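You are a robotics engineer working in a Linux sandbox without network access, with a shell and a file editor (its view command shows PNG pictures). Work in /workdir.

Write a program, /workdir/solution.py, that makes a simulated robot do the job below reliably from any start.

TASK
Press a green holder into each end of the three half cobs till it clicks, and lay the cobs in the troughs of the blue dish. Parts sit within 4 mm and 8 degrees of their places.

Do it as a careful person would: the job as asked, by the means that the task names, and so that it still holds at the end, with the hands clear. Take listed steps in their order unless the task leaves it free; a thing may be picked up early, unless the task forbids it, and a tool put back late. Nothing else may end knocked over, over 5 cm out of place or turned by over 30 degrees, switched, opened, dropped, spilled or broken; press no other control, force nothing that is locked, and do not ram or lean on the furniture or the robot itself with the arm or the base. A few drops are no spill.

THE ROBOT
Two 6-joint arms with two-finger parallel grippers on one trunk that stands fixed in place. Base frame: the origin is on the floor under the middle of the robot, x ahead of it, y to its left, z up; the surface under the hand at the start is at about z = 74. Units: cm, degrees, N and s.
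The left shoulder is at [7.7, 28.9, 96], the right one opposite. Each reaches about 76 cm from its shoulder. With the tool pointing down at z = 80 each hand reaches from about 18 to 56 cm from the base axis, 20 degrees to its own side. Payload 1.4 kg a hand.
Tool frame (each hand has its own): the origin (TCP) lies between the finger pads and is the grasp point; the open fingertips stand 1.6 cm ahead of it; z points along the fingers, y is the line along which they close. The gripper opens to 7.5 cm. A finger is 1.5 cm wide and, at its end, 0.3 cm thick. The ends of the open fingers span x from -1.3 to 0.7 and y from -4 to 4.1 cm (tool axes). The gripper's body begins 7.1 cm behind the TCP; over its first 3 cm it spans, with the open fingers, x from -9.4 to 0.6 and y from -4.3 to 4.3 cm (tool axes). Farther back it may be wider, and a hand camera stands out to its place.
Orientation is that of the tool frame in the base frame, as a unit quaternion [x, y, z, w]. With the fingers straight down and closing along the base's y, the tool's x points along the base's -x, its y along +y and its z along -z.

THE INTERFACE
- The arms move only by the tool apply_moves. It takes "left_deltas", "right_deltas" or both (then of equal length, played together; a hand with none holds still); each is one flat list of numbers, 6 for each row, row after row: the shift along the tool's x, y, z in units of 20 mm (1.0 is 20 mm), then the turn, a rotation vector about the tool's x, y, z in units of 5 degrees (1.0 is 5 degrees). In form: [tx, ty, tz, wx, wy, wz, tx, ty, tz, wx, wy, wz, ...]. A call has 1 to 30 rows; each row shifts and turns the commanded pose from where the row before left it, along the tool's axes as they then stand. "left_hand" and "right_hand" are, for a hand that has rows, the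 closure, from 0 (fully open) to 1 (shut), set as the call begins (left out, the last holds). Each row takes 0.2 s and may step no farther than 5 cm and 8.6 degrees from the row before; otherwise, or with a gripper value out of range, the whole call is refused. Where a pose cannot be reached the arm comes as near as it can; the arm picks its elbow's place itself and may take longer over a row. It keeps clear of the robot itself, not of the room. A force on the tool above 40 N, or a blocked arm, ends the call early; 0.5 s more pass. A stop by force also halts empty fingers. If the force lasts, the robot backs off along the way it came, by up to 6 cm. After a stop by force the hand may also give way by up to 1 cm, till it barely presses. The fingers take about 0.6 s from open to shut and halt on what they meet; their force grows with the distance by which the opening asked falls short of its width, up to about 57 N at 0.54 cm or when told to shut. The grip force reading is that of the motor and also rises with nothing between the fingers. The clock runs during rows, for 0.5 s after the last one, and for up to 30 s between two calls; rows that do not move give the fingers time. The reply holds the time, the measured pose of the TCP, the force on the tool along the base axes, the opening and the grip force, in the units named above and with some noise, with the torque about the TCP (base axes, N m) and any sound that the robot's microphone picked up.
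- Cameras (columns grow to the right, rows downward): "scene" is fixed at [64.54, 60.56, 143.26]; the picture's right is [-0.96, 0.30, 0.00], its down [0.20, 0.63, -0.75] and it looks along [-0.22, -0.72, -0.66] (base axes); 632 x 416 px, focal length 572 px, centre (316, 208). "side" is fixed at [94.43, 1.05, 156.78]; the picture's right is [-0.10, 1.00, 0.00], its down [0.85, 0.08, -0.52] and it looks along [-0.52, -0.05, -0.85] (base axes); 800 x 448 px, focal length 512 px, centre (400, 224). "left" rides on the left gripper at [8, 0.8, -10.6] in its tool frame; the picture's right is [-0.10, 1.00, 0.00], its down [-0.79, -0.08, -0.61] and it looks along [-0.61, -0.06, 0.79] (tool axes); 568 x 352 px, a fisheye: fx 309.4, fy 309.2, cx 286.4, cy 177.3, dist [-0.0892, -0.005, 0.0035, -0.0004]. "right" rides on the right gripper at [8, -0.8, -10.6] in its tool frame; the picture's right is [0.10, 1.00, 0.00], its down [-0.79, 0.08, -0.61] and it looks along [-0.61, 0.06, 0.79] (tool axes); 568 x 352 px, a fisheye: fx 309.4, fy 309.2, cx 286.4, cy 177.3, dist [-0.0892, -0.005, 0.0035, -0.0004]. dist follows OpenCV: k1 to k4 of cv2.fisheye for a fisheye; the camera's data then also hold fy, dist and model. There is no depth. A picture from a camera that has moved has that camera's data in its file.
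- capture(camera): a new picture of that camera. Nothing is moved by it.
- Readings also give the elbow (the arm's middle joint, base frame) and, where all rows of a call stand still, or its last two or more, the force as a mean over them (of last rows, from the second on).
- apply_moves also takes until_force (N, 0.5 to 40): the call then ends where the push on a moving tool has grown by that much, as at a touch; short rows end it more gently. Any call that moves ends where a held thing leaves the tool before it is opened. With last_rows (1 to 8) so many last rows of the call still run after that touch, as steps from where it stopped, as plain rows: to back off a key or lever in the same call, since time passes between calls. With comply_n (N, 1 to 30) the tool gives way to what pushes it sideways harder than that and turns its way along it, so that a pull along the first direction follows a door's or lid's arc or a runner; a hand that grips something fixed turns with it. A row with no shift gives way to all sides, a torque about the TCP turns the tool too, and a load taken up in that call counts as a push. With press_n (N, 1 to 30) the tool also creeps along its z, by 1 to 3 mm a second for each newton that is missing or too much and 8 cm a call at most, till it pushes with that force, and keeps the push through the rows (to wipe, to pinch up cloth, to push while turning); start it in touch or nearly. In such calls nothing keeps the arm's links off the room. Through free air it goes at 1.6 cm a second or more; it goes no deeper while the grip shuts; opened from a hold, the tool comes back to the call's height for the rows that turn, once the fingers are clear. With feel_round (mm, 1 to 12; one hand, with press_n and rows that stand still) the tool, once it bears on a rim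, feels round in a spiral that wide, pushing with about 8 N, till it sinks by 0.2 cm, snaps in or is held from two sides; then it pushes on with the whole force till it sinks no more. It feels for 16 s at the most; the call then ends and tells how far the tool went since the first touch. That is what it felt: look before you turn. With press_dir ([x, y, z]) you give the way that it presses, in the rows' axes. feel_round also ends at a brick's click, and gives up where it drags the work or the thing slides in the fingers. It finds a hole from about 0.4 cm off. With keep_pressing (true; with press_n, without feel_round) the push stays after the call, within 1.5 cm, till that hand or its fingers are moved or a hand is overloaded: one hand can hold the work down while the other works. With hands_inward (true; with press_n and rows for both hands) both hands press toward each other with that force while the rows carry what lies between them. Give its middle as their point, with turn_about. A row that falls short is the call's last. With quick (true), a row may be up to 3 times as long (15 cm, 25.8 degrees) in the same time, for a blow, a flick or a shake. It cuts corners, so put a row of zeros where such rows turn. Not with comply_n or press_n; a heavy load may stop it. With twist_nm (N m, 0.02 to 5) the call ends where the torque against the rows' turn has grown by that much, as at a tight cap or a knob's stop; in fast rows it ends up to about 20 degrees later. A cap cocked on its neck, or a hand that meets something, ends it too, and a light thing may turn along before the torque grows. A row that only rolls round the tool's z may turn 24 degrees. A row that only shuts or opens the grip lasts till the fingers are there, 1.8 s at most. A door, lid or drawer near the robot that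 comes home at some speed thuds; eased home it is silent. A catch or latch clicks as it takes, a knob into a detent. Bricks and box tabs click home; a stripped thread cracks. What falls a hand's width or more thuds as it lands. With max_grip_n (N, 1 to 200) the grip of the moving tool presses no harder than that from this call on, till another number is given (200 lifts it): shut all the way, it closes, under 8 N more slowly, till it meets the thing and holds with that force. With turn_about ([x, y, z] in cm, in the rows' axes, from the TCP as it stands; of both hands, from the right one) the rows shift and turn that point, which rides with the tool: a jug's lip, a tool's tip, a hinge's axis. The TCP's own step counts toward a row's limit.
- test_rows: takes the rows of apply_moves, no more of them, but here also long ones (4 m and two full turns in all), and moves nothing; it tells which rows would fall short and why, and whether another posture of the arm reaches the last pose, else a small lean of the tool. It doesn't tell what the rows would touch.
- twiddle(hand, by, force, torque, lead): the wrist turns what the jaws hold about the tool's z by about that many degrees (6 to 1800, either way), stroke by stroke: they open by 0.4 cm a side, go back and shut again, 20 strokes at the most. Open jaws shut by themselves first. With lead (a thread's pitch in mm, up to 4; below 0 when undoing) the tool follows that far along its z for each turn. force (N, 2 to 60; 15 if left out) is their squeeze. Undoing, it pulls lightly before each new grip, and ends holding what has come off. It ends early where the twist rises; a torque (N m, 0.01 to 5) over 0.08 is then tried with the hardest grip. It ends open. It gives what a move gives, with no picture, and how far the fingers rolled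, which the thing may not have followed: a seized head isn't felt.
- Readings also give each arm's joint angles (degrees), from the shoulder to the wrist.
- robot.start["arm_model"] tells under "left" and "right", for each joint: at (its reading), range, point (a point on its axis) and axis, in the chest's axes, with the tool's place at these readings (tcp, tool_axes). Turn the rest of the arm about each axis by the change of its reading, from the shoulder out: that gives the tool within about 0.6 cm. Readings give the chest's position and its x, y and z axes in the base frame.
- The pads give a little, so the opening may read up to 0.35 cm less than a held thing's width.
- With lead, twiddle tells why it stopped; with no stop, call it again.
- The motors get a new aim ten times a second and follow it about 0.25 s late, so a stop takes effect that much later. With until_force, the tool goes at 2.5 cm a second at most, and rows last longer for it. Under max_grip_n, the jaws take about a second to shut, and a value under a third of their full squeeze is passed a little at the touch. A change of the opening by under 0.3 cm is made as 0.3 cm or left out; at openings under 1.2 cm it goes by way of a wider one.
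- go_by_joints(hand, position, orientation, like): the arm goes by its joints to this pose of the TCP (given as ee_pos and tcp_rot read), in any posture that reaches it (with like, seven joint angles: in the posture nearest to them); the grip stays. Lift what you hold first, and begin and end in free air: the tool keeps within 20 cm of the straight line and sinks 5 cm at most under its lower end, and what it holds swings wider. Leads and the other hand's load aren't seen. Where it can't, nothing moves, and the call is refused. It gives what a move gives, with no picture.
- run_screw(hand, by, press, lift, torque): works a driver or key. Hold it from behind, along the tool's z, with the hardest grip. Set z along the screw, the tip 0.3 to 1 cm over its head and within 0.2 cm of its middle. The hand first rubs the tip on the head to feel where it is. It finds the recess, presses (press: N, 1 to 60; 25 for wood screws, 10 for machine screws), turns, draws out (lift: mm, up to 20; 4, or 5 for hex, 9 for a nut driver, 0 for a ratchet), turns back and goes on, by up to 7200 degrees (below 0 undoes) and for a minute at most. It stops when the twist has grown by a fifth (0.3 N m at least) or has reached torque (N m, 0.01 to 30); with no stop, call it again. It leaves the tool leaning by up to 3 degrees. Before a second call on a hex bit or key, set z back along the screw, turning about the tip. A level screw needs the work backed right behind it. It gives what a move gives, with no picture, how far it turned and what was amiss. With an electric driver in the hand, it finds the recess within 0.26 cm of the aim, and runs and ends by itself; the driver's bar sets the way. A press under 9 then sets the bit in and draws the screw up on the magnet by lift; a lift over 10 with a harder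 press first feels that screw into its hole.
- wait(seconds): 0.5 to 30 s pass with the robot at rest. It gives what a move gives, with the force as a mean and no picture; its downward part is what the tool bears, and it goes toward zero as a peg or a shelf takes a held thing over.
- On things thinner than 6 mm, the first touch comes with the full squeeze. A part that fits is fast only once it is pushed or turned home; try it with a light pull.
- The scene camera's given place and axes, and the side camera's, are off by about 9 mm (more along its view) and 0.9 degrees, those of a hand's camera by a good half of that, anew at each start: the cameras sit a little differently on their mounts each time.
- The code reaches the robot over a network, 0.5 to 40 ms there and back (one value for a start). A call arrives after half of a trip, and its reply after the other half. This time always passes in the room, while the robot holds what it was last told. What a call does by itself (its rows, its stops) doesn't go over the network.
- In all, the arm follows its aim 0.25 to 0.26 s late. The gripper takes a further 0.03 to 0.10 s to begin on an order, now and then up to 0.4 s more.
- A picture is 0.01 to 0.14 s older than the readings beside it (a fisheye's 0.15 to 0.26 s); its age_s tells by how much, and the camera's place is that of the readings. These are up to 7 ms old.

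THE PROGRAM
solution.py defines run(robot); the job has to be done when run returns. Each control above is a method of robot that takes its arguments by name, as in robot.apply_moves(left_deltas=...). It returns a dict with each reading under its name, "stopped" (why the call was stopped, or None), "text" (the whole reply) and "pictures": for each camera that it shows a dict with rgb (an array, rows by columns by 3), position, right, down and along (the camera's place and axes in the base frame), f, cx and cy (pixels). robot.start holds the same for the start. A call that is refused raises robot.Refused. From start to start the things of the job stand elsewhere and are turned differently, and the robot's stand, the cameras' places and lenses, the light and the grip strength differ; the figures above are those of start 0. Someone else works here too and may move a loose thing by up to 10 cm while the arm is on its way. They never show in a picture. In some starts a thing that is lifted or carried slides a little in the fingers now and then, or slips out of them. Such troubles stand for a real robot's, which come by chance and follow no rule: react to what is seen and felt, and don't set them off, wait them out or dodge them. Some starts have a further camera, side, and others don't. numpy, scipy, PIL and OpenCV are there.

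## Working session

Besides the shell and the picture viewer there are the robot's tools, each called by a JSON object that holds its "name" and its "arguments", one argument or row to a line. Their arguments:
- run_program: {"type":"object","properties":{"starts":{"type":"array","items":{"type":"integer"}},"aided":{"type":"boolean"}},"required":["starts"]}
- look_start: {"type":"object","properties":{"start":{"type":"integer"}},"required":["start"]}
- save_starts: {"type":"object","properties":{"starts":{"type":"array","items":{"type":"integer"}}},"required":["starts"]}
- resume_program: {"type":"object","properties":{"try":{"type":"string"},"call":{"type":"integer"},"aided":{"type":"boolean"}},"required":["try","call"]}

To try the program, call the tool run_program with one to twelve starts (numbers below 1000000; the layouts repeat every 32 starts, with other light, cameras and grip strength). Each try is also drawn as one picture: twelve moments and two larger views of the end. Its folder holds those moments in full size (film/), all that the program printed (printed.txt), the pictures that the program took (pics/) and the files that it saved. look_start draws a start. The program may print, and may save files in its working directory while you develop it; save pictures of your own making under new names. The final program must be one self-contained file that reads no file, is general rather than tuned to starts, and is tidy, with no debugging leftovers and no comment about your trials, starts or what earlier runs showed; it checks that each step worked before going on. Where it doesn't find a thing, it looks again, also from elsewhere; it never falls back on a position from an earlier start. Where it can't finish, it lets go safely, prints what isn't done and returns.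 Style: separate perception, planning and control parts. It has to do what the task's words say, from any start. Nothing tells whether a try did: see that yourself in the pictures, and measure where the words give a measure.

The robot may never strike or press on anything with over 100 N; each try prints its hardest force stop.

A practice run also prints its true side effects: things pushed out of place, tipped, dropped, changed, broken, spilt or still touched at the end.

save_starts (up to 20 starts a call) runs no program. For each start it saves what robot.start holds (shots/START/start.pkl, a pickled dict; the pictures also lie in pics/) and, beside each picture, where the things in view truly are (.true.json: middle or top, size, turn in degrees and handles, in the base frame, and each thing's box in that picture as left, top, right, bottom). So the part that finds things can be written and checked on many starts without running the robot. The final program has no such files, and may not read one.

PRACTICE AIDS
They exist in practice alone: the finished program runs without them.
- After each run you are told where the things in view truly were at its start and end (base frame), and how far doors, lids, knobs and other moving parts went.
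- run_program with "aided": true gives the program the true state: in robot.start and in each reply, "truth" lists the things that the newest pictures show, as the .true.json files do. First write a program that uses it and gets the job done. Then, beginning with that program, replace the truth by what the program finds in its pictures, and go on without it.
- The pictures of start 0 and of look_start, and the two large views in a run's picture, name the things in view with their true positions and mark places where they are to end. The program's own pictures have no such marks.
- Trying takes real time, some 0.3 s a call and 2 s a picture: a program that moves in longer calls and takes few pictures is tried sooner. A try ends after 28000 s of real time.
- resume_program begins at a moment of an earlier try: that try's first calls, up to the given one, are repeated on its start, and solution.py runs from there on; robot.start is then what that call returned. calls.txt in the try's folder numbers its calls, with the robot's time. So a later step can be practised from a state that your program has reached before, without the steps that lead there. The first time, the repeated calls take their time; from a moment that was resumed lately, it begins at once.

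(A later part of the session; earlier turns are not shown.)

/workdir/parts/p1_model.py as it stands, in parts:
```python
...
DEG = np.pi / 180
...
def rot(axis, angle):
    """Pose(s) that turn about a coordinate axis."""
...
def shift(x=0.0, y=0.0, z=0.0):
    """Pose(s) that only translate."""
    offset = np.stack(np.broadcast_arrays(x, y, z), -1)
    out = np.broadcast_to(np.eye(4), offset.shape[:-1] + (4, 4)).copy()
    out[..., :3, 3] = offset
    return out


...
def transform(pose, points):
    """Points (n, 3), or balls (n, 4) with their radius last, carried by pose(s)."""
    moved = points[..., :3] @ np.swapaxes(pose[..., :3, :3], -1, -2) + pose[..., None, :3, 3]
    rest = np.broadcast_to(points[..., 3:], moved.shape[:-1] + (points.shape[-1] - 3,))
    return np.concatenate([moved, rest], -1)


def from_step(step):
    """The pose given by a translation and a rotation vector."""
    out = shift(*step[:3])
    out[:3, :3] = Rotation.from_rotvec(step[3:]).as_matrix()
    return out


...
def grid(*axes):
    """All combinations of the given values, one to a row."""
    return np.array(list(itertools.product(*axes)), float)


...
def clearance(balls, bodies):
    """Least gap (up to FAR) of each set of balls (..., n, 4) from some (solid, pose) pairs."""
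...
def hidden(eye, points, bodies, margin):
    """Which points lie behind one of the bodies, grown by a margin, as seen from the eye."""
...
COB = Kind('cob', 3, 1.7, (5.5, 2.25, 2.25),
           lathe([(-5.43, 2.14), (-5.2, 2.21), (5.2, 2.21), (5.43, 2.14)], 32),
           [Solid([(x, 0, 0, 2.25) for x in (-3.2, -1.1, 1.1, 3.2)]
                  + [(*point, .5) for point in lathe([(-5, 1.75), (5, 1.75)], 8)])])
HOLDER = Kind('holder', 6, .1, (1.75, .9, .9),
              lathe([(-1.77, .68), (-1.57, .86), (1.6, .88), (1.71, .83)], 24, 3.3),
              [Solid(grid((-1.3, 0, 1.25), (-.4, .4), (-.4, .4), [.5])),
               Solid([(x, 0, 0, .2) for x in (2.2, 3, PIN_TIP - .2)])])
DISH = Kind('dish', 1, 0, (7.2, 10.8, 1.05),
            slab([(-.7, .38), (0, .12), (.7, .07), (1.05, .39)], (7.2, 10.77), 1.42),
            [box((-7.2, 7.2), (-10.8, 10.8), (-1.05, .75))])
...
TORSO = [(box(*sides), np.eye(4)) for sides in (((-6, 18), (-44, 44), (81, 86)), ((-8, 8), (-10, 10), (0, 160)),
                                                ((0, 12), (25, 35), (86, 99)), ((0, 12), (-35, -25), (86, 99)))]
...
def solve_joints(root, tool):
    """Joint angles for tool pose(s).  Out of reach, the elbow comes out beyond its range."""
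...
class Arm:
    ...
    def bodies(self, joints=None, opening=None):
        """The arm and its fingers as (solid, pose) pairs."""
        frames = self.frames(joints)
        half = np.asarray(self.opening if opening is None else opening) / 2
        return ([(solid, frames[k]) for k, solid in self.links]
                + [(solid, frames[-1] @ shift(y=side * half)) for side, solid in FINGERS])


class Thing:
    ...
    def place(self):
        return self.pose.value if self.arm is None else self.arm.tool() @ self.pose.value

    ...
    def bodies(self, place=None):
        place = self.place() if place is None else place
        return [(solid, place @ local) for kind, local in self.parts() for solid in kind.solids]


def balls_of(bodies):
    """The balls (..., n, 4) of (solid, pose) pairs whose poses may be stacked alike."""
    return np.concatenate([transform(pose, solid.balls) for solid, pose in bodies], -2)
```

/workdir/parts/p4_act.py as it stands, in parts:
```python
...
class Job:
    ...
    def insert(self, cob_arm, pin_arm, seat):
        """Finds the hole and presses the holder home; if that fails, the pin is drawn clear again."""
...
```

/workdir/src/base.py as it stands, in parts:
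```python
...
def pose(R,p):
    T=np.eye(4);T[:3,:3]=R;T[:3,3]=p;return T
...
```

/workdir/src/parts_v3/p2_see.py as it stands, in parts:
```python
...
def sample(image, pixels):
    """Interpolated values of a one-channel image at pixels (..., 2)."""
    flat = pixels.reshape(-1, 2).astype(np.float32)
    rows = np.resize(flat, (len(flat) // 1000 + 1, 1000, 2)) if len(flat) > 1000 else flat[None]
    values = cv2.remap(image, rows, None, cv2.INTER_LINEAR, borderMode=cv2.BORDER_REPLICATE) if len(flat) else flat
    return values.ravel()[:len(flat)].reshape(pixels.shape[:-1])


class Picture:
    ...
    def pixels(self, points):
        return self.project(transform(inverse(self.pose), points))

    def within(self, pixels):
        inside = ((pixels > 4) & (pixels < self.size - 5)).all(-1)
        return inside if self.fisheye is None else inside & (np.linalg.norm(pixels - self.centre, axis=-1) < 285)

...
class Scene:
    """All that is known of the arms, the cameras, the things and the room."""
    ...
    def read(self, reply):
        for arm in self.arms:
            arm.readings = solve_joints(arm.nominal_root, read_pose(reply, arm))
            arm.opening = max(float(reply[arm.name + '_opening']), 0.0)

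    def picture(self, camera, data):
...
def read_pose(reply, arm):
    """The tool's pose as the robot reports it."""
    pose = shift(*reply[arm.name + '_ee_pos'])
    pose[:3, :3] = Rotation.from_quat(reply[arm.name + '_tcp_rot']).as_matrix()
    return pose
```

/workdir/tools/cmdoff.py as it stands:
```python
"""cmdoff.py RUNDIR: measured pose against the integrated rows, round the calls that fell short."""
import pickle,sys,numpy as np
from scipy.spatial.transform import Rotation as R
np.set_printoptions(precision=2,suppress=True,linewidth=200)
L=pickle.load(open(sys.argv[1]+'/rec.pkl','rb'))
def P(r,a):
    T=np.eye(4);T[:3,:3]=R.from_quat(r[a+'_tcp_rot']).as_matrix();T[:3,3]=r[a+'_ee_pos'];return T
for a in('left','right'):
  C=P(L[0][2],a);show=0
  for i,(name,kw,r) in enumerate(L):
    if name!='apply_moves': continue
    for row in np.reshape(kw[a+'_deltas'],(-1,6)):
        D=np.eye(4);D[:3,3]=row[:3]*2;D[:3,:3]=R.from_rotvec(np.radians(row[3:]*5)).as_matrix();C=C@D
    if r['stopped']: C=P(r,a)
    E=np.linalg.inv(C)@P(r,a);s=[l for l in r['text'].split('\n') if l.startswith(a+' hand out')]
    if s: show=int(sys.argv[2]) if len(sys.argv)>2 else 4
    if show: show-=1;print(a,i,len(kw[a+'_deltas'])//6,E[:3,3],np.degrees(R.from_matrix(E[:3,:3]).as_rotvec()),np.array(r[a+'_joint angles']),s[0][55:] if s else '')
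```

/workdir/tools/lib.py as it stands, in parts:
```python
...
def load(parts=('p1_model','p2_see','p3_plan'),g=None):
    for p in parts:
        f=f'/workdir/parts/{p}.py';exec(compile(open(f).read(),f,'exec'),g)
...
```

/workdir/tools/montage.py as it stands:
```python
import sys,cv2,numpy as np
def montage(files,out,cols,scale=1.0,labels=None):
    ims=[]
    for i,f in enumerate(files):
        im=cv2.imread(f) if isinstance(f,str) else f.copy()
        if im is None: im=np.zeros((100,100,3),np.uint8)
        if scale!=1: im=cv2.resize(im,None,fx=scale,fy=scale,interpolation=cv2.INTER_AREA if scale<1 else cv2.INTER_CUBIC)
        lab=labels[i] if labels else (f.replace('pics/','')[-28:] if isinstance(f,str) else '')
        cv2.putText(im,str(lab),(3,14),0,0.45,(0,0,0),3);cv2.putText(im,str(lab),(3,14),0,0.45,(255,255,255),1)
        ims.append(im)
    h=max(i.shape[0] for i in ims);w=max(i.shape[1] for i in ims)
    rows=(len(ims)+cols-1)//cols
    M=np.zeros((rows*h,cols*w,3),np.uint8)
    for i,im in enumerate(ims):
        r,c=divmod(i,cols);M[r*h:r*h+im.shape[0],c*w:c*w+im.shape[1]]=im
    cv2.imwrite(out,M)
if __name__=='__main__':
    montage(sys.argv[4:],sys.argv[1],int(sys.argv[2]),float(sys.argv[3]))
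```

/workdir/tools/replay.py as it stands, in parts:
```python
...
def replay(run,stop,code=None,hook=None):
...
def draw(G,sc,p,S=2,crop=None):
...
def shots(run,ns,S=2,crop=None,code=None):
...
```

View /workdir/out/v.png

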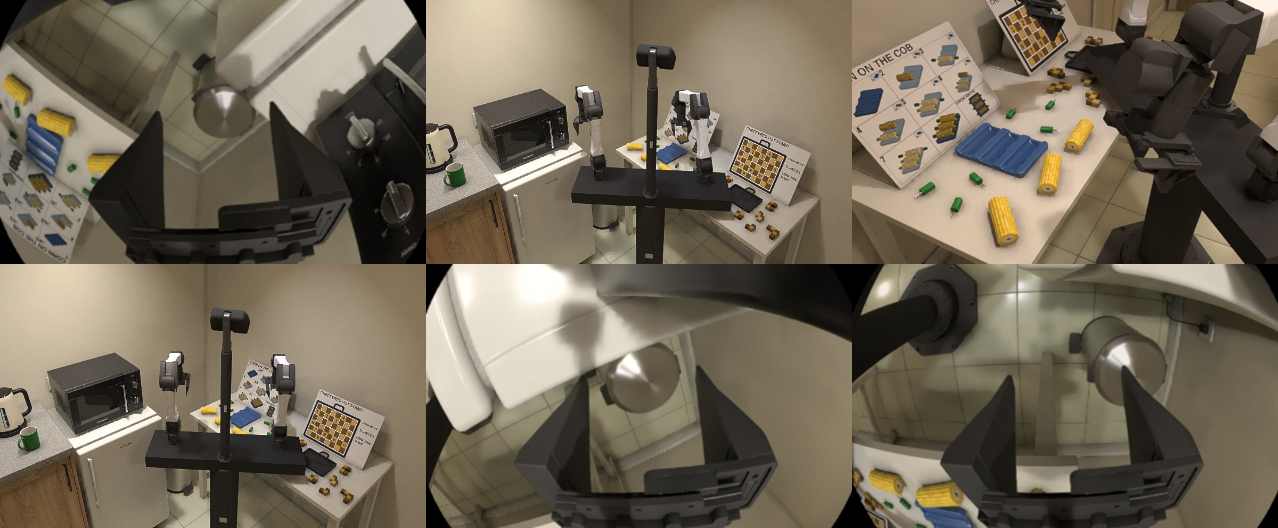

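```bash
cd /workdir && sed -n 1,116p parts/p2_see.py; sed -n 243,284p parts/p2_see.py; cat tools/replay.py | head -60
```

```text
# ======================================================================================
# Perception: pictures, and one estimate of the things, the cameras and the arms
# ======================================================================================

FINGERTIP = Kind('fingertip', 0, 0, (),
                 np.r_[grid((-.33, .62), (0, .26), [1.55]), grid((-3.6, .62), (0, .8), [-1.8])], [])
COLOUR_LIMITS = {HOLDER: .1, COB: .3, DISH: .15, FINGERTIP: .8}
FRINGES = {HOLDER: .63}                 # pixels by which the colour ends short of the edge
ROUGHNESS = {HOLDER: .06, COB: .14}     # cm by which ribs and kernels leave the outline
LYING_ROUGHNESS = {HOLDER: .17, COB: .14}       # a holder may also lie on an edge
HOLE_NOISE = .04
SHRINKING = (1, 1, .5, .25, .1, 0)      # of the search for edges, round by round
ROAMING = 14.0                          # how far beside the other parts a lost thing is looked for
LEAFLET_LEAN = 30 * DEG


def spread(lengths, degrees):
    return np.r_[np.broadcast_to(lengths, 3), np.radians(np.broadcast_to(degrees, 3))]


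ROOT_SPREAD = spread((1, .4, .4), (.5, 1, .3))
ZERO_SPREAD = np.radians([.6, .8, .8, 3, 2.5, 2.5])
PLAY_SPREAD = np.radians([.1, .08, .1, .2, .15, .15])
MOUNT_SPREAD = spread((.2, .2, .7), .35)
STAND_SPREAD = spread((.5, .5, 1.2), .7)
LYING_SPREAD = spread((.6, .6, .01), (.05, .05, 7))
PROPPED_SPREAD = spread((.6, .6, .5), (.05, 4, 7))
NUDGED_SPREAD = spread((.25, .25, .01), (.05, .05, 3))
GRIPPED_SPREAD = spread((.12, .02, .1), (.05, .7, .4))
SLIDING_SPREAD = spread((.3, .01, .45), (.01, 8, .1))


def camera_pose(data):
    pose = shift(*data['position'])
    pose[:3, :3] = Rotation.from_matrix(np.array([data['right'], data['down'], data['along']]).T).as_matrix()
    return pose


def sample(image, pixels):
    """Interpolated values of a one-channel image at pixels (..., 2)."""
    flat = pixels.reshape(-1, 2).astype(np.float32)
    rows = np.resize(flat, (len(flat) // 1000 + 1, 1000, 2)) if len(flat) > 1000 else flat[None]
    values = cv2.remap(image, rows, None, cv2.INTER_LINEAR, borderMode=cv2.BORDER_REPLICATE) if len(flat) else flat
    return values.ravel()[:len(flat)].reshape(pixels.shape[:-1])


class Picture:
    """A camera's picture, its lens, and for each kind of thing an image of how much of its colour is there."""

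    def __init__(self, camera, data):
        self.camera = camera
        self.pose = camera_pose(data)
        self.focal = np.array([data['f'], data.get('fy', data['f'])])
        self.centre = np.array([data['cx'], data['cy']])
        self.fisheye = data['dist'] if data.get('model') == 'fisheye' else None
        self.size = np.array(data['rgb'].shape[1::-1])
        self.postures = {}      # arm -> (readings, opening) when it was taken
        self.robot = {}         # arm -> its bodies then
        red, green, blue = cv2.split(self.balanced(np.asarray(data['rgb'], np.float32)))
        self.light = green + 15
        self.colour = {HOLDER: green - np.maximum(red, blue), COB: np.minimum(red, 1.2 * green) - blue,
                       DISH: blue - red, FINGERTIP: np.float32(np.percentile(green, 80)) - green}

    @staticmethod
    def balanced(rgb):
        """The picture with its bright, nearly grey parts made grey."""
        some = rgb[::4, ::4].reshape(-1, 3) + 1
        cast = np.log(some / some[:, 1:2])
        grey = (some[:, 1] > .45 * np.percentile(some[:, 1], 95)) & (abs(cast - (.1, 0, -.15)) < .3).all(1)
        return rgb / np.exp(np.median(cast[grey], 0)).astype(np.float32) if grey.sum() > 200 else rgb

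    def is_close_up(self, thing):
        """Whether the thing is held in the hand that took the picture."""
        return bool(thing and thing.arm and thing.arm.name == self.camera)

    def project(self, points):
        """Pixels of points in the camera's frame."""
        if self.fisheye is None:
            return points[..., :2] / np.maximum(points[..., 2:], 1e-3) * self.focal + self.centre
        radius = np.hypot(points[..., X], points[..., Y]) + 1e-9
        angle = np.arctan2(radius, points[..., Z])
        bent = np.where(angle < 1.3, angle * np.polyval([*self.fisheye[::-1], 1], angle ** 2), 9)
        return points[..., :2] * (bent / radius)[..., None] * self.focal + self.centre

    def pixels(self, points):
        return self.project(transform(inverse(self.pose), points))

    def within(self, pixels):
        inside = ((pixels > 4) & (pixels < self.size - 5)).all(-1)
        return inside if self.fisheye is None else inside & (np.linalg.norm(pixels - self.centre, axis=-1) < 285)

    def shows(self, kind, pixels):
        return sample(self.colour[kind], pixels) > COLOUR_LIMITS[kind] * sample(self.light, pixels)

    def contour(self, kind, place):
        """Points round the silhouette of a thing: in its own frame, as pixels, and their outward normals."""
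        seen = inverse(self.pose) @ place
        points = transform(seen, kind.outline)
        towards = unit(points.mean(0))
        depth = points @ towards
        if depth.min() < .3 or towards[Z] < .25:
            return None
        across = unit(np.cross((0, 1, 0), towards))
        flat = np.c_[points @ across, points @ np.cross(towards, across)] / depth[:, None]
        corners = cv2.convexHull(flat.astype(np.float32), returnPoints=False)[:, 0]
        corners = kind.outline[np.r_[corners, corners[0]]]
        sides = np.linalg.norm(np.diff(self.project(transform(seen, corners)), axis=0), axis=1)
        run = np.r_[0, np.cumsum(np.minimum(sides, 400) + 1e-9)]
        count = int(np.clip(run[-1] / 4, 14, 90))
        at = (np.arange(count) + .5) / count * run[-1]
        side = np.searchsorted(run, at) - 1
        along = corners[side + 1] - corners[side]
        local = corners[side] + along * ((at - run[side]) / np.diff(run)[side])[:, None]
        pixels = self.project(transform(seen, local))
        way = unit(self.project(transform(seen, local + 1e-3 * unit(along))) - pixels)
        return local, pixels, np.c_[way[:, 1], -way[:, 0]], run[-1]
class Scene:
    """All that is known of the arms, the cameras, the things and the room."""

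    def __init__(self, start):
        self.filter = Filter()
        add = self.filter.add
        self.arms = [Arm(name, add(shift(6, 30 * side, 96), ROOT_SPREAD), add(np.zeros(6), ZERO_SPREAD),
                         add(np.zeros(6), PLAY_SPREAD)) for name, side in (('left', 1), ('right', -1))]
        self.read(start)
        self.seen_at = {arm: arm.readings for arm in self.arms}
        self.nominal_mounts = {arm.name: inverse(read_pose(start, arm)) @ camera_pose(start['pictures'][arm.name])
                               for arm in self.arms}
        self.cameras = {name: add(mount, MOUNT_SPREAD) for name, mount in self.nominal_mounts.items()}
        self.fixed = [name for name in start['pictures'] if name not in self.cameras]
        self.cameras.update({name: add(camera_pose(start['pictures'][name]), STAND_SPREAD) for name in self.fixed})
        self.missing = [Thing(kind, add(np.eye(4), LYING_SPREAD))
                        for kind in (DISH, COB, HOLDER) for _ in range(kind.count)]
        self.dish = self.missing[0]
        self.things = []
        self.prior = self.filter.covariance.copy()
        self.footprints = np.zeros((0, 2))
        self.patch = self.fence = None
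        self.all_seen = False
        self.fixtures = []

    def read(self, reply):
        for arm in self.arms:
            arm.readings = solve_joints(arm.nominal_root, read_pose(reply, arm))
            arm.opening = max(float(reply[arm.name + '_opening']), 0.0)

    def picture(self, camera, data):
        picture = Picture(camera, data)
        for arm in self.arms:
            readings = arm.readings
            if arm.name == camera:
                readings = solve_joints(arm.nominal_root, picture.pose @ inverse(self.nominal_mounts[camera]))
            picture.postures[arm] = readings, arm.opening
        self.place_robot(picture)
        return picture

    # ---- the state of the job

"""Replays a recorded try through the code that made it (or other code), up to a call."""
import sys,pickle,runpy,io,contextlib,numpy as np,cv2
sys.path.insert(0,'/workdir/tools')
from montage import montage
np.set_printoptions(precision=2,suppress=True,linewidth=220)
class Stop(BaseException): pass
def decode(d): return dict(d,pictures={c:dict(p,rgb=cv2.imdecode(p['rgb'],1)) for c,p in d['pictures'].items()})
def record(run): return pickle.load(open(f'/workdir/runs/{run}/rec.pkl','rb'))
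class Replay:
    class Refused(Exception): pass
    def __init__(s,run,stop): s.log=record(run);s.start=decode(s.log[0][2]);s.n=0;s.stop=stop
    def __getattr__(s,name):
        def f(**k):
            if s.n>=min(s.stop,len(s.log)-1): raise Stop
            s.n+=1;assert s.log[s.n][0]==name,(s.n,name);return decode(s.log[s.n][2])
        return f
def replay(run,stop,code=None,hook=None):
    G={};f=code or f'/workdir/runs/{run}/solution.py';exec(compile(open(f).read(),f,'exec'),G);r=Replay(run,stop);job=G['Job'](r);job.shots={}
    cap=job.driver.capture
    def capture(c):
        p=cap(c);p.n=r.n;p.rgb=decode(r.log[r.n][2])['pictures'][c]['rgb'];p.truth=r.log[r.n][2].get('truth');job.shots[r.n]=p;return p
    job.driver.capture=capture
    if hook: hook(job,r,G)
    try: job.run()
    except Stop: pass
    return job,r,G
def draw(G,sc,p,S=2,crop=None):
    im=cv2.resize(np.ascontiguousarray((255*(p.rgb[...,::-1]/255.)**.7).astype(np.uint8)),None,fx=S,fy=S,interpolation=cv2.INTER_CUBIC);tf=G['transform']
    _,tools=sc.place_robot(p)
    for thing,kind,place,slopes,screen in sc.marks(p,tools):
        c=p.contour(kind,place)
        if c is None: continue
        local,u,n,_=c;vis=p.within(u)&G['on_outline'](kind,local)&~G['hidden'](p.pose[:3,3],tf(place,local),screen,.12);off,ok=p.edges(kind,u,n,3)
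        for a,v,o,k in zip(u,vis,off,ok):
            if v: cv2.circle(im,tuple(((a+.5)*S-.5).round().astype(int)),1,(255,0,255) if k and abs(o)<1.5 else (0,0,255),-1)
        for x in {'holder':[4],'cob':[-5.5,5.5]}.get(kind.name,[]): cv2.drawMarker(im,tuple(((p.pixels(tf(place,np.array([[x,0,0.]])))[0]+.5)*S-.5).clip(-9,9999).round().astype(int)),(255,255,0),0,7)
    return im if crop is None else im[crop[1]*S:crop[3]*S,crop[0]*S:crop[2]*S]
def shots(run,ns,S=2,crop=None,code=None):
    out=[]
    def hook(job,r,G):
        ob=job.scene.observe
        def observe(p):
            ob(p)
            if p.n in ns and p.n==r.n and p.n not in [o[0] for o in out]: out.append((p.n,draw(G,job.scene,p,S,crop)))
        job.scene.observe=observe
    res=replay(run,max(ns),code,hook);return [o[1] for o in out],res
```

```bash
cd /workdir && ls runs/020_start2 && cat > /tmp/a.py <<'E'
import sys;sys.path.insert(0,'/workdir/tools')
from replay import *
def hook(job,r,G):
    sc=job.scene;s=sc.search;c=sc.confirm
    def search(k,p):
        o=s(k,p);print('search',[(x[:2,3].round(1),round(G['heading'](x)*57.3)) for x in o]);return o
    def confirm(p,t):
        ob=sc.observe
        def o(x): ob(x);print('  ',x.camera,[(round(y.match,2),y.place()[:3,3]) for y in t])
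        sc.observe=o;c(p,t);sc.observe=ob
    sc.search=search;sc.confirm=confirm
job,r,G=replay('020_start2',5,hook=hook)
ims=[]
for n in(3,4):
    p=job.shots[n];im=draw(G,job.scene,p,1);m=p.colour[G['DISH']]>.15*p.light;im[m]=im[m]*.4+(150,0,0);ims.append(cv2.resize(im,(640,400)))
cv2.imwrite('/workdir/out/v.png',np.hstack(ims))
E
timeout 200 python3 /tmp/a.py
```

```text
calls.txt
film
film.png
log.txt
pics
printed.txt
rec.pkl
solution.py
search [(array([ 53. , -12.5]), 48), (array([124.5, -20.5]), 66), (array([44. , 58.5]), 42), (array([ 13. , -26.5]), 0)]
   scene [(np.float64(0.98), array([ 53.05, -12.53,  75.05]))]
   side [(np.float64(0.25), array([ 53.05, -12.53,  75.05]))]
   scene [(nan, array([124.5 , -20.5 ,  75.05]))]
   side [(np.float64(0.1), array([124.5 , -20.5 ,  75.05]))]
   scene [(nan, array([44.  , 58.5 , 75.05]))]
   side [(np.float64(0.7), array([43.84, 58.49, 75.05]))]
   scene []
   side []
```

View /workdir/out/v.png

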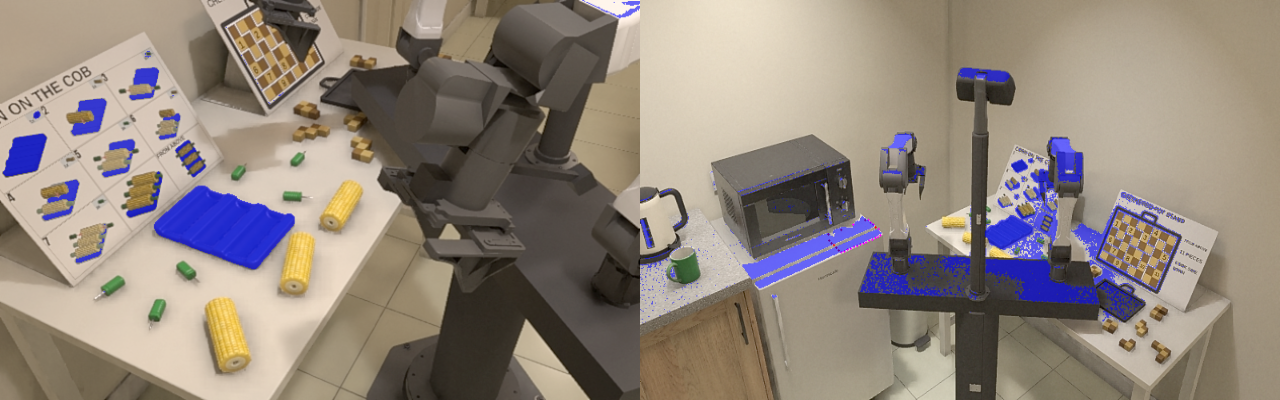

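```bash
cd /workdir && sed -n 117,134p parts/p2_see.py; cat tools/lib.py | head -30; cat > /tmp/b.py <<'E'
import sys;sys.path.insert(0,'/workdir/tools')
from lib import *
load(('p1_model','p2_see'),globals())
from truth import things as TT
res={}
for n in range(40):
    st=pickle.load(open(f'/workdir/shots/{n}/start.pkl','rb'));T=TT(n%32);d=[t for t in T if t['name']=='corn dish'][0]
    D=shift(*d['centre'])@rot(Z,d['yaw']*DEG);sc=Scene(st);s=''
    for c,data in st['pictures'].items():
        p=sc.picture(c,data);r=p.colour[DISH]/p.light
        pts=transform(D,grid(np.linspace(-5,5,9),np.linspace(-8,8,9),[.5]));px=p.pixels(pts);ok=p.within(px)&~hidden(p.pose[:3,3],pts,[b for x in p.robot.values() for b in x],1)
        tab=transform(D,grid(np.linspace(-18,18,19),np.linspace(-14,14,15),[-1]));tx=p.pixels(tab);ok2=p.within(tx)&~hidden(p.pose[:3,3],tab,[b for x in p.robot.values() for b in x]+[(DISH.solids[0],D)],1.5)
        if ok.sum()>20 and ok2.sum()>20:
            v=sample(r,px[ok]);w=sample(r,tx[ok2]);res.setdefault(c,[]).append((np.percentile(v,25),np.median(v),np.median(w),np.median(sample(p.colour[HOLDER]/p.light,tx[ok2])),np.median(sample(p.colour[COB]/p.light,tx[ok2]))))
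np.set_printoptions(precision=2,suppress=True)
for c,v in res.items(): print(c,len(v),'\n',np.percentile(v,[0,10,50,90,100],axis=0).T)
E
timeout 300 python3 /tmp/b.py
```

```text
    def edges(self, kind, pixels, normals, reach):
        """How far along each normal the kind's colour ends, and whether it does so within reach."""
        steps = np.arange(-reach - 3, reach + 3.01, .5)
        lines = pixels[:, None] + steps[:, None] * normals[:, None]
        beside = np.c_[normals[:, 1], -normals[:, 0]][:, None]
        colour = sum(sample(self.colour[kind], lines + k * beside) for k in (-1, 0, 1)) / 3
        limit = COLOUR_LIMITS[kind] * sample(self.light, lines)
        inner = (colour[:, :-12] + colour[:, 1:-11] + colour[:, 2:-10]) / 3
        outer = (colour[:, 12:] + colour[:, 11:-1] + colour[:, 10:-2]) / 3
        ends = (inner > limit[:, 1:-11]) & (outer < np.minimum(.45 * inner, limit[:, 11:-1]))
        strength = ends * (colour[:, 4:-8] - colour[:, 8:-4]) * np.exp(-.5 * (steps[6:-6] / reach) ** 2)
        best = strength.argmax(1)
        profile = np.take_along_axis(colour, best[:, None] + np.arange(13), 1)
        fall = np.maximum(-np.diff(profile), 0) ** 2
        offsets = steps[6:-6][best] + fall @ ((np.arange(12) - 5.5) / 2) / (fall.sum(1) + 1e-6)
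        return offsets + FRINGES.get(kind, 0), (strength.max(1) > 0) & self.within(pixels + offsets[:, None] * normals)

import sys,pickle,time,json,glob,os
sys.path.insert(0,'/workdir/tools')
def load(parts=('p1_model','p2_see','p3_plan'),g=None):
    for p in parts:
        f=f'/workdir/parts/{p}.py';exec(compile(open(f).read(),f,'exec'),g)
load(g=globals())
np.set_printoptions(precision=2,suppress=True,linewidth=200)
from montage import montage
KIND={'corn dish':DISH,'half corn cob':COB,'corn holder':HOLDER}
def true_things(tr):
    out=[]
    for t in tr:
        if t['name'] in KIND:
            k=KIND[t['name']];T=shift(*t['centre'])@rot(Z,(t['yaw']+180*(k is HOLDER))*DEG)
            out.append((k,T@shift(-1.1) if k is HOLDER else T))
    return out
def compare(sc,tr):
    tt=true_things(tr);A=[];B=[]
    for t in sc.things:
        T=min((T for k,T in tt if k is t.kind),key=lambda T:np.linalg.norm((T-t.place())[:3,3]));A.append(t.place());B.append(T)
    A,B=np.array(A),np.array(B);a,b=A[:,:2,3],B[:,:2,3];ca,cb=a.mean(0),b.mean(0);za=(a-ca)@[1,1j];zb=(b-cb)@[1,1j];th=np.angle((zb*za.conj()).sum())
    e=abs(za*np.exp(1j*th)-zb);per=np.array([360 if t.kind is HOLDER else 180 for t in sc.things]);dy=((heading(B)-heading(A)-th)/DEG+per/2)%per-per/2
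    return cb-ca,th/DEG,e,dy
def draw(sc,p,rgb,S=2):
    im=cv2.resize(np.ascontiguousarray((255*(rgb[...,::-1]/255.)**.75).astype(np.uint8)),None,fx=S,fy=S,interpolation=cv2.INTER_CUBIC)
    _,tools=sc.place_robot(p)
    for thing,kind,place,slopes,screen in sc.marks(p,tools):
        c=p.contour(kind,place)
        if c is None: continue
        local,u,n,_=c;vis=p.within(u)&on_outline(kind,local)&~hidden(p.pose[:3,3],transform(place,local),screen,.12);off,ok=p.edges(kind,u,n,3)
scene 40 
 [[ 0.56  0.67  0.74  0.81  0.93]
 [ 0.71  0.76  0.82  0.87  0.97]
 [-0.    0.01  0.02  0.06  0.1 ]
 [-0.08 -0.05 -0.02 -0.01 -0.01]
 [-0.1  -0.06 -0.02 -0.01  0.  ]]
side 39 
 [[ 0.64  0.72  0.8   0.89  0.93]
 [ 0.79  0.81  0.87  0.95  0.97]
 [-0.01  0.03  0.05  0.09  0.14]
 [-0.11 -0.08 -0.05 -0.02 -0.01]
 [-0.14 -0.09 -0.05 -0.03  0.01]]
right 32 
 [[ 0.01  0.49  0.78  0.84  0.86]
 [ 0.42  0.73  0.84  0.88  0.9 ]
 [-0.09 -0.06 -0.01  0.03  0.04]
 [-0.04 -0.03 -0.02 -0.    0.  ]
 [-0.04 -0.03  0.01  0.06  0.09]]
left 12 
 [[ 0.08  0.11  0.57  0.75  0.82]
 [ 0.09  0.41  0.69  0.86  0.91]
 [-0.    0.01  0.05  0.09  0.11]
 [-0.16 -0.09 -0.05 -0.03 -0.03]
 [-0.11 -0.09 -0.05 -0.01  0.  ]]
```

```bash
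cd /workdir && grep -v "^   held\|attach\|push" runs/020_start31/log.txt | cut -c1-200 | sed -n 1,62p; python3 - <<'E'
import pickle,numpy as np
np.set_printoptions(precision=1,suppress=True,linewidth=200)
L=pickle.load(open('runs/020_start31/rec.pkl','rb'));last=None
for i,(n,k,r) in enumerate(L):
    d=[t for t in r.get('truth',[]) if t['name']=='corn dish']
    if d and (last is None or np.linalg.norm(np.array(d[0]['centre'])-last)>.15): last=np.array(d[0]['centre']);print('dish',i,n,last)
for i in range(320,336):
    n,k,r=L[i]
    if n=='apply_moves': print(i,np.array(r['left_ee_pos']),np.array(r['left_joint angles']),np.array(r['left_wrist_force']),np.array(r['right_ee_pos']))
E
```

```text
1 t0 survey
   things d10[40. 43.] c11[25. 58.] c12[22. 43.] c13[25. 24.] h14[40. 17.]v1.1 h15[37. 31.]v3.6 h16[46. 19.]v0.7 h17[46. 63.]v0.6 h18[35. 56.]v2.5 h19[40. 61.]v2.2 missing []
31 t52 take L h14[40. 17.] slant0/open3.6/sc3.0
   lying 32 holder m1.00 v1.13  true-est [ 0.13 -0.34  0.  ] 
   settle 36 8 [-0.   -0.    0.31] [ 0.1  1.  -0.1 -2.3  0.6  0.7]
46 t80 carry L
   lying 54 holder m1.00 v1.17  true-est [-0.1 -0.5  0. ] 
55 t95 take L h16[46. 19.] slant0/open3.6/sc3.0
   lying 56 holder m1.00 v0.90  true-est [ 0.08 -0.25 -0.  ] 
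66 t112 carry L
   lying 74 holder m1.00 v0.92  true-est [-0.06 -0.49 -0.  ] 
75 t126 take L c11[25. 58.] slant15/open6.6/sc3.2
   lying 76 cob m1.00   true-est [-0.02 -0.21 -0.04] 
85 t142 take R h14[37. 17.] slant27/open4.0/sc3.2
   lying 86 holder m1.00 v1.61  true-est [-0.07 -0.52 -0.01] 
93 t158 press L R
   ! 115 heard: snap
120 t207 hunt
   things c11[40. 23.] c12[22. 43.] c13[25. 24.] h15[37. 31.]v7.5 h16[46. 17.]v1.1 h17[46. 63.]v1.0 h18[35. 56.]v3.3 h19[40. 61.]v3.4 d10[41. 46.] missing []
124 t207 take R h16[46. 17.] slant34/open4.0/sc2.2
   lying 126 holder m1.00 v1.11  true-est [-0.13 -0.55 -0.  ] 
133 t224 press L R
   ! 154 heard: snap
159 t264 lay L
   lying 163 dish m0.88   true-est [-0.07 -0.28 -0.05] 
   lying 173 cob m0.99   true-est [ 0.02 -0.32 -0.08] misfit 0.06 1.7
174 t281 take L h18[35. 56.] slant0/open3.6/sc3.0
   lying 175 holder m1.00 v3.87  true-est [ 0.13 -0.29 -0.01] 
183 t296 carry L
   lying 191 holder m0.96 v3.99  true-est [-0.01 -0.22 -0.  ] 
192 t311 take L h15[37. 31.] slant0/open3.6/sc3.1
   lying 193 holder m1.00 v9.18  true-est [ 0.08 -0.22 -0.02] 
201 t327 carry L
   lying 211 holder m0.98 v9.21  true-est [ 0.03 -0.39 -0.  ] 
212 t350 take L h18[34. 61.] slant0/open3.6/sc3.0
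   lying 214 holder m0.98 v4.18  true-est [-0.01 -0.23  0.  ] 
222 t369 carry L
   lying 232 holder m0.96 v4.26  true-est [ 0.12 -0.39 -0.  ] 
233 t388 take L c13[25. 24.] slant0/open6.6/sc2.8
   lying 234 cob m0.88   true-est [ 0.02 -0.34 -0.07] 
244 t403 take R h15[36. 17.] slant27/open4.0/sc3.2
   lying 246 holder m1.00 v9.42  true-est [ 0.09 -0.45 -0.  ] 
253 t420 press L R
   ! 274 heard: snap
279 t462 take R h18[42. 17.] slant34/open4.0/sc2.9
   lying 280 holder m1.00 v5.62  true-est [ 0.06 -0.44 -0.01] 
286 t474 press L R
   ! 308 right hand out of reach, approached as far as the arm can: row 1 (row 1: the arm would meet the robot's body; short by 0.4 cm and 1.0 degrees)
   ! 309 right hand out of reach, approached as far as the arm can: row 1 (row 1: the arm would meet the robot's body; short by 0.6 cm and 1.0 degrees)
   ! 310 right hand out of reach, approached as far as the arm can: row 1 (row 1: the arm would meet the robot's body; short by 0.6 cm and 1.0 degrees)
   ! 311 right hand out of reach, approached as far as the arm can: row 1 (row 1: the arm would meet the robot's body; short by 0.6 cm and 1.0 degrees)
   ! 311 heard: snap
316 t521 hunt
   things c11[47. 46.] c12[22. 43.] c13[30. 42.] h17[46. 63.]v1.4 h19[40. 61.]v4.2 d10[41. 46.] missing []
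320 t521 lay L
   lying 324 dish m1.00   true-est [ 0.05 -0.37 -0.05] 
   settle 326 8 [-0.86  1.07  0.01] [0. 0. 0. 0. 0. 0.]
Trouble: something is in the way of the left hand
334 t538 recover
339 t541 lay L
   lying 343 dish m1.00   true-est [ 0.04 -0.39 -0.06] 
   settle 345 8 [-0.95  1.05  0.01] [0. 0. 0. 0. 0. 0.]
dish 0 start [40.5 43.1 75. ]
dish 75 apply_moves [40.7 46.1 75. ]
320 [37.4 46.5 82.7] [-29.9  35.2   0.   93.8  56.3  97.9  57.8] [-1.3 -0.2 -1.8] [44.6 26.1 80.1]
325 [37.2 47.  78.9] [-30.7  38.9   0.   97.2  48.5  97.9  57. ] [ 0.4 -0.2 -1.7] [44.6 26.1 80.1]
326 [38.9 46.3 78.5] [-30.1  39.7   0.   96.7  46.1  94.5  56.9] [-0.3  0.6 -0.5] [44.6 26.1 80.1]
327 [39.3 46.5 78.4] [-29.9  40.    0.   96.4  45.3  94.5  57. ] [-0.5  0.2 -1.3] [44.6 26.1 80.1]
328 [39.4 46.5 78.4] [-30.   40.1   0.   96.3  45.3  94.5  57. ] [-1.3 -0.8 -1.8] [44.6 26.1 80.1]
329 [39.5 46.5 78.4] [-30.   40.1   0.   96.3  45.1  94.5  57.4] [-0.8  0.3 -2.5] [44.6 26.1 80.1]
330 [39.5 46.6 78.4] [-29.9  40.2   0.   96.1  45.1  94.5  57.4] [-0.5  0.4 -1.2] [44.6 26.1 80.1]
331 [39.6 46.6 78.3] [-30.   40.1   0.   96.4  44.5  94.3  57.4] [ 0.4  0.1 -2.7] [44.6 26.1 80.1]
332 [39.6 46.6 78.3] [-30.   40.1   0.   96.4  44.6  94.3  57.4] [ 0.7  0.6 -1.8] [44.6 26.1 80.1]
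333 [39.5 46.5 78.3] [-30.   40.1   0.   96.5  44.6  94.3  57.4] [ 0.9 -0.2 -1.7] [44.6 26.1 80.1]
334 [37.5 46.6 83.4] [-30.3  34.8   0.   93.   57.3  97.6  57.5] [ 0.3  0.1 -2.6] [44.6 26.1 80.1]
```

```bash
cd /workdir && sed -i "s/l.startswith(a+' hand out')/'hand out' in l/" tools/cmdoff.py && python3 tools/cmdoff.py runs/020_start31 8 | cut -c1-150; python3 - <<'E'
import pickle
L=pickle.load(open('runs/020_start31/rec.pkl','rb'))
print(L[307][2]['time'],L[308][2]['text']);print([ (k,v) for k,v in L[308][2].items() if k not in('text','pictures','truth')][-4:], L[309][2]['time'])
L=pickle.load(open('runs/020_start14/rec.pkl','rb'))
print(L[412][2].get('time'),L[411][2].get('time'),L[413][2]['text'][:420])
E
grep -n "go_by_joints" -r src/*.py tools/*.py | head
```

```text
left 308 5 [ 7.44 -3.06 -1.52] [ 5.02 17.14 -5.78] [-17.   30.6   0.  107.3  56.7  83.9 -62.4] an: row 1 (row 1: the arm would meet the robot's body; 
left 309 5 [ 8.35 -3.56 -1.99] [ 5.69 19.46 -6.79] [-17.   30.6   0.  107.3  56.8  83.9 -62.4] an: row 1 (row 1: the arm would meet the robot's body; 
left 310 5 [ 9.23 -4.07 -2.47] [ 6.24 21.56 -7.83] [-17.   30.6   0.  107.3  56.7  83.9 -62.4] an: row 1 (row 1: the arm would meet the robot's body; 
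left 311 5 [ 9.67 -4.44 -2.73] [ 6.64 22.85 -8.73] [-16.7  30.6   0.  107.2  56.2  82.9 -62.5] an: row 1 (row 1: the arm would meet the robot's body; 
left 312 28 [-0.35 -0.98  0.18] [ 1.63 -0.97 -0.81] [-16.6  30.2   0.  107.9  59.4  83.  -61.3] 
left 313 4 [-0.53 -1.14  0.23] [ 2.15 -1.57 -0.92] [-16.6  30.2   0.  107.9  59.5  82.3 -61.3] 
left 314 5 [ 2.22 -0.64 -0.32] [ 0.54  4.52 -2.5 ] [-18.3  30.2   0.  108.1  61.   88.9 -61.3] 
left 315 5 [ 2.23 -0.66 -0.31] [ 0.73  4.68 -2.51] [-18.3  30.2   0.  108.1  61.1  88.9 -61.3] 
left 320 20 [-1.08  3.07 -0.02] [-6.67 -3.13 -1.1 ] [-29.9  35.2   0.   93.8  56.3  97.9  57.8] 
left 325 6 [-1.27  3.48 -0.18] [-6.67 -3.19 -1.03] [-30.7  38.9   0.   97.2  48.5  97.9  57. ] 
left 326 5 [-1.49  3.72 -0.2 ] [-6.82 -3.4  -1.35] [-30.1  39.7   0.   96.7  46.1  94.5  56.9] 
right 308 5 [12.37  0.67 -8.81] [ 1.03 23.81  2.82] [ 62.8  75.1   0.   65.9 -40.7  67.8 -82.4] an: row 1 (row 1: the arm would meet the robot's body;
right 309 5 [ 13.47   0.8  -10.3 ] [ 1.25 27.03  3.11] [ 62.8  75.1   0.   65.9 -40.7  67.8 -82.4] an: row 1 (row 1: the arm would meet the robot's bo
right 310 5 [ 14.45   0.98 -11.87] [ 1.41 30.17  3.51] [ 62.8  75.1   0.   65.9 -40.7  67.8 -82.4] an: row 1 (row 1: the arm would meet the robot's bo
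right 311 5 [ 15.34   1.15 -13.55] [ 1.57 33.31  3.91] [ 62.7  75.1   0.   65.9 -40.7  67.8 -82.4] an: row 1 (row 1: the arm would meet the robot's bo
right 312 28 [ 0.44  0.31 -1.7 ] [0.3  1.55 0.26] [ 62.   72.2   0.   72.4 -43.7  69.9 -82.3] 
right 313 4 [-0.28  0.02 -1.52] [ 0.88  1.34 -0.02] [ 61.7  72.3   0.   73.2 -45.2  69.4 -82.3] 
right 314 5 [ 6.23  0.3  -4.49] [ 0.6  11.77  1.56] [ 57.3  72.1   0.   74.1 -44.   75.5 -82.3] 
right 315 5 [ 5.48  0.32 -5.05] [ 1.22 12.52  1.21] [ 54.4  72.    0.   79.3 -50.8  71.2 -77.6] 
right 320 20 [ 5.48  0.3  -5.05] [ 1.22 12.52  1.21] [ 54.4  72.    0.   79.3 -50.8  71.2 -77.6] 
right 325 6 [ 5.48  0.3  -5.06] [ 1.22 12.52  1.21] [ 54.4  72.    0.   79.3 -50.8  71.2 -77.6] 
right 326 5 [ 5.49  0.29 -5.06] [ 1.22 12.52  1.21] [ 54.4  72.    0.   79.3 -50.8  71.2 -77.6] 
507.3 time: 508.0
left_ee_pos: [32.3, 40.26, 81.54]
left_tcp_rot: [0.377, 0.916, -0.122, -0.065]
left_wrist_force: [-14.2, 8.7, -1.7]
left_wrist_torque: [0.1, -0.06, -0.06]
left_opening: 4.48
left_finger_force: 55.4
left_joint angles: [-17.0, 30.6, 0.0, 107.3, 56.7, 83.9, -62.4]
left_elbow: [20.7, 34.49, 118.7]
right_ee_pos: [36.74, 34.62, 82.56]
right_tcp_rot: [0.756, -0.108, -0.039, -0.644]
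right_wrist_force: [11.2, -11.3, 1.1]
right_wrist_torque: [-0.02, -0.02, -0.1]
right_opening: 1.71
right_finger_force: 54.7
right_joint angles: [62.8, 75.1, 0.0, 65.9, -40.7, 67.8, -82.4]
right_elbow: [18.59, -5.5, 102.82]
right hand out of reach, approached as far as the arm can: row 1 (row 1: the arm would meet the robot's body; short by 0.4 cm and 1.0 degrees)
left joints allow a turn about the tool's z of: [50.0, -190.0]
right joints allow a turn about the tool's z of: [0.0, -20.0]
chest position: [0.0, 0.0, 96.01]
chest axes: [[1.0, 0.0, 0.0], [0.0, 1.0, 0.0], [0.0, 0.0, 1.0]]
[("left joints allow a turn about the tool's z of", [50.0, -190.0]), ("right joints allow a turn about the tool's z of", [0.0, -20.0]), ('chest position', [0.0, 0.0, 96.01]), ('chest axes', [[1.0, 0.0, 0.0], [0.0, 1.0, 0.0], [0.0, 0.0, 1.0]])] 508.8
None 677.2 time: 679.7
left_ee_pos: [32.92, 30.41, 99.62]
left_tcp_rot: [0.0, 0.989, -0.004, 0.147]
left_wrist_force: [0.5, 0.0, -0.6]
left_wrist_torque: [-0.05, -0.05, -0.02]
left_opening: 3.19
left_finger_force: 0.0
left_joint angles: [-1.2, -6.6, 0.0, 106.6, 63.1, 89.2, -1.0]
left_elbow: [5.02, 30.01, 122.2]
left hand out of reach, approached as far as the arm can: row 9 (row 9: the arm would meet the other arm; short by 1.9
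```

```bash
cd /workdir && cat > /tmp/c.py <<'E'
from lib import *
def P(r,a): return read_pose(r,a)
def case(run,i):
    L=pickle.load(open(f'/workdir/runs/{run}/rec.pkl','rb'));st=dict(L[0][2],pictures={c:dict(p) for c,p in L[0][2]['pictures'].items()});sc=Scene(st)
    C={a:P(st,a) for a in sc.arms}
    for n,(name,kw,r) in enumerate(L[:i+1]):
        if name!='apply_moves': continue
        for k in range(len(kw['left_deltas'])//6):
            for a in sc.arms: C[a]=C[a]@from_step(np.array(kw[a.name+'_deltas'][6*k:6*k+6])*np.r_[[2.]*3,[5*DEG]*3])
            if n==i:
                q={a:solve_joints(a.nominal_root,C[a]) for a in sc.arms};B={a:a.bodies(q[a]) for a in sc.arms};l,rr=sc.arms
                pair=np.array([[clearance(balls_of([x]),[y]) for y in B[rr]] for x in B[l]]);j=np.unravel_index(pair.argmin(),pair.shape)
                print(k+1,'arms %.2f'%pair.min(),j,'torso',[[round(float(clearance(balls_of(B[a][:7]),[t])),1) for t in TORSO] for a in sc.arms],np.degrees(q[l]).round(),np.degrees(q[rr]).round())
        sc.read(r)
        if r['stopped']: C={a:P(r,a) for a in sc.arms}
    print([l for l in r['text'].split('\n') if 'row' in l],r['left_elbow'],r['right_elbow'])
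case('020_start14',413);case('020_start5',418);case('020_start31',308)
E
cd tools && timeout 200 python3 /tmp/c.py 2>&1 || PYTHONPATH=/workdir/tools timeout 200 python3 /tmp/c.py | cut -c1-220; sed -n 1,40p ../src/exp2.py | head -30
```

```text
Traceback (most recent call last):
  File "/tmp/c.py", line 1, in <module>
    from lib import *
ModuleNotFoundError: No module named 'lib'

def true_holder(rec, place):
    T = [t for t in rec.last.get('truth', []) if t['name'] == 'corn holder']
    c = (place @ shift(1.1))[:3, 3]
    if not T: return None
    t = min(T, key=lambda t: np.linalg.norm(t['centre'] - c))
    return shift(*t['centre']) @ rot(Z, (t['yaw'] + 180) * DEG) @ shift(-1.1)


def lowest(arm, tools, opening):
    b = balls_of([(solid, tools @ shift(y=side * opening / 2)) for side, solid in FINGERS])
    return (b[..., Z] - b[..., 3]).min(-1)


def experiment(job, rec, holder, variant):
    sc, P, dr = job.scene, job.planner, job.driver
    arm = min(sc.arms, key=lambda a: np.linalg.norm(holder.place()[:2, 3] - a.root.value[:2, 3]))
    place = holder.place(); way = place[:2, 3] - arm.root.value[:2, 3]; az = np.arctan2(way[1], way[0]); out = rot(Z, az)[:3, X]
    rel = ((heading(place) - az) / DEG + 90) % 180 - 90
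    obst = P.obstacles([holder])
    if variant == 'E' and abs(rel) < 35: variant = 'A'
    if variant == 'E':
        rows = grid((-1, 1), np.arange(-42, 43, 6), (-48, -42, -36, 36, 42, 48), (-12, 0, 12))
        side, slant, lean, skew = rows.T
        tools = upright(place) @ rot(Z, skew * DEG) @ rot(X, lean * DEG) @ rot(Y, -slant * DEG) @ rot(Z, np.pi * (side > 0)) @ rot(Y, np.pi) @ shift(*-TIP)
        down = (upright(place) @ rot(Z, skew * DEG) @ rot(X, lean * DEG))[:, :3, Z] * -1
        opening = 3.0
        tools = shift(*(down * ((lowest(arm, tools, opening) - TABLE) / -down[:, Z])[:, None]).T) @ tools
        pen = abs(lean) / 30 + abs(skew) / 12 + abs(slant) / 60
        force = 2Traceback (most recent call last):
  File "/tmp/c.py", line 1, in <module>
    from lib import *
  File "/workdir/tools/lib.py", line 6, in <module>
    load(g=globals())
    ~~~~^^^^^^^^^^^^^
  File "/workdir/tools/lib.py", line 5, in load
    f=f'/workdir/parts/{p}.py';exec(compile(open(f).read(),f,'exec'),g)
                               ~~~~^^^^^^^^^^^^^^^^^^^^^^^^^^^^^^^^^^^^
  File "/workdir/parts/p1_model.py", line 10, in <module>
    import cv2
ModuleNotFoundError: No module named 'cv2'
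```

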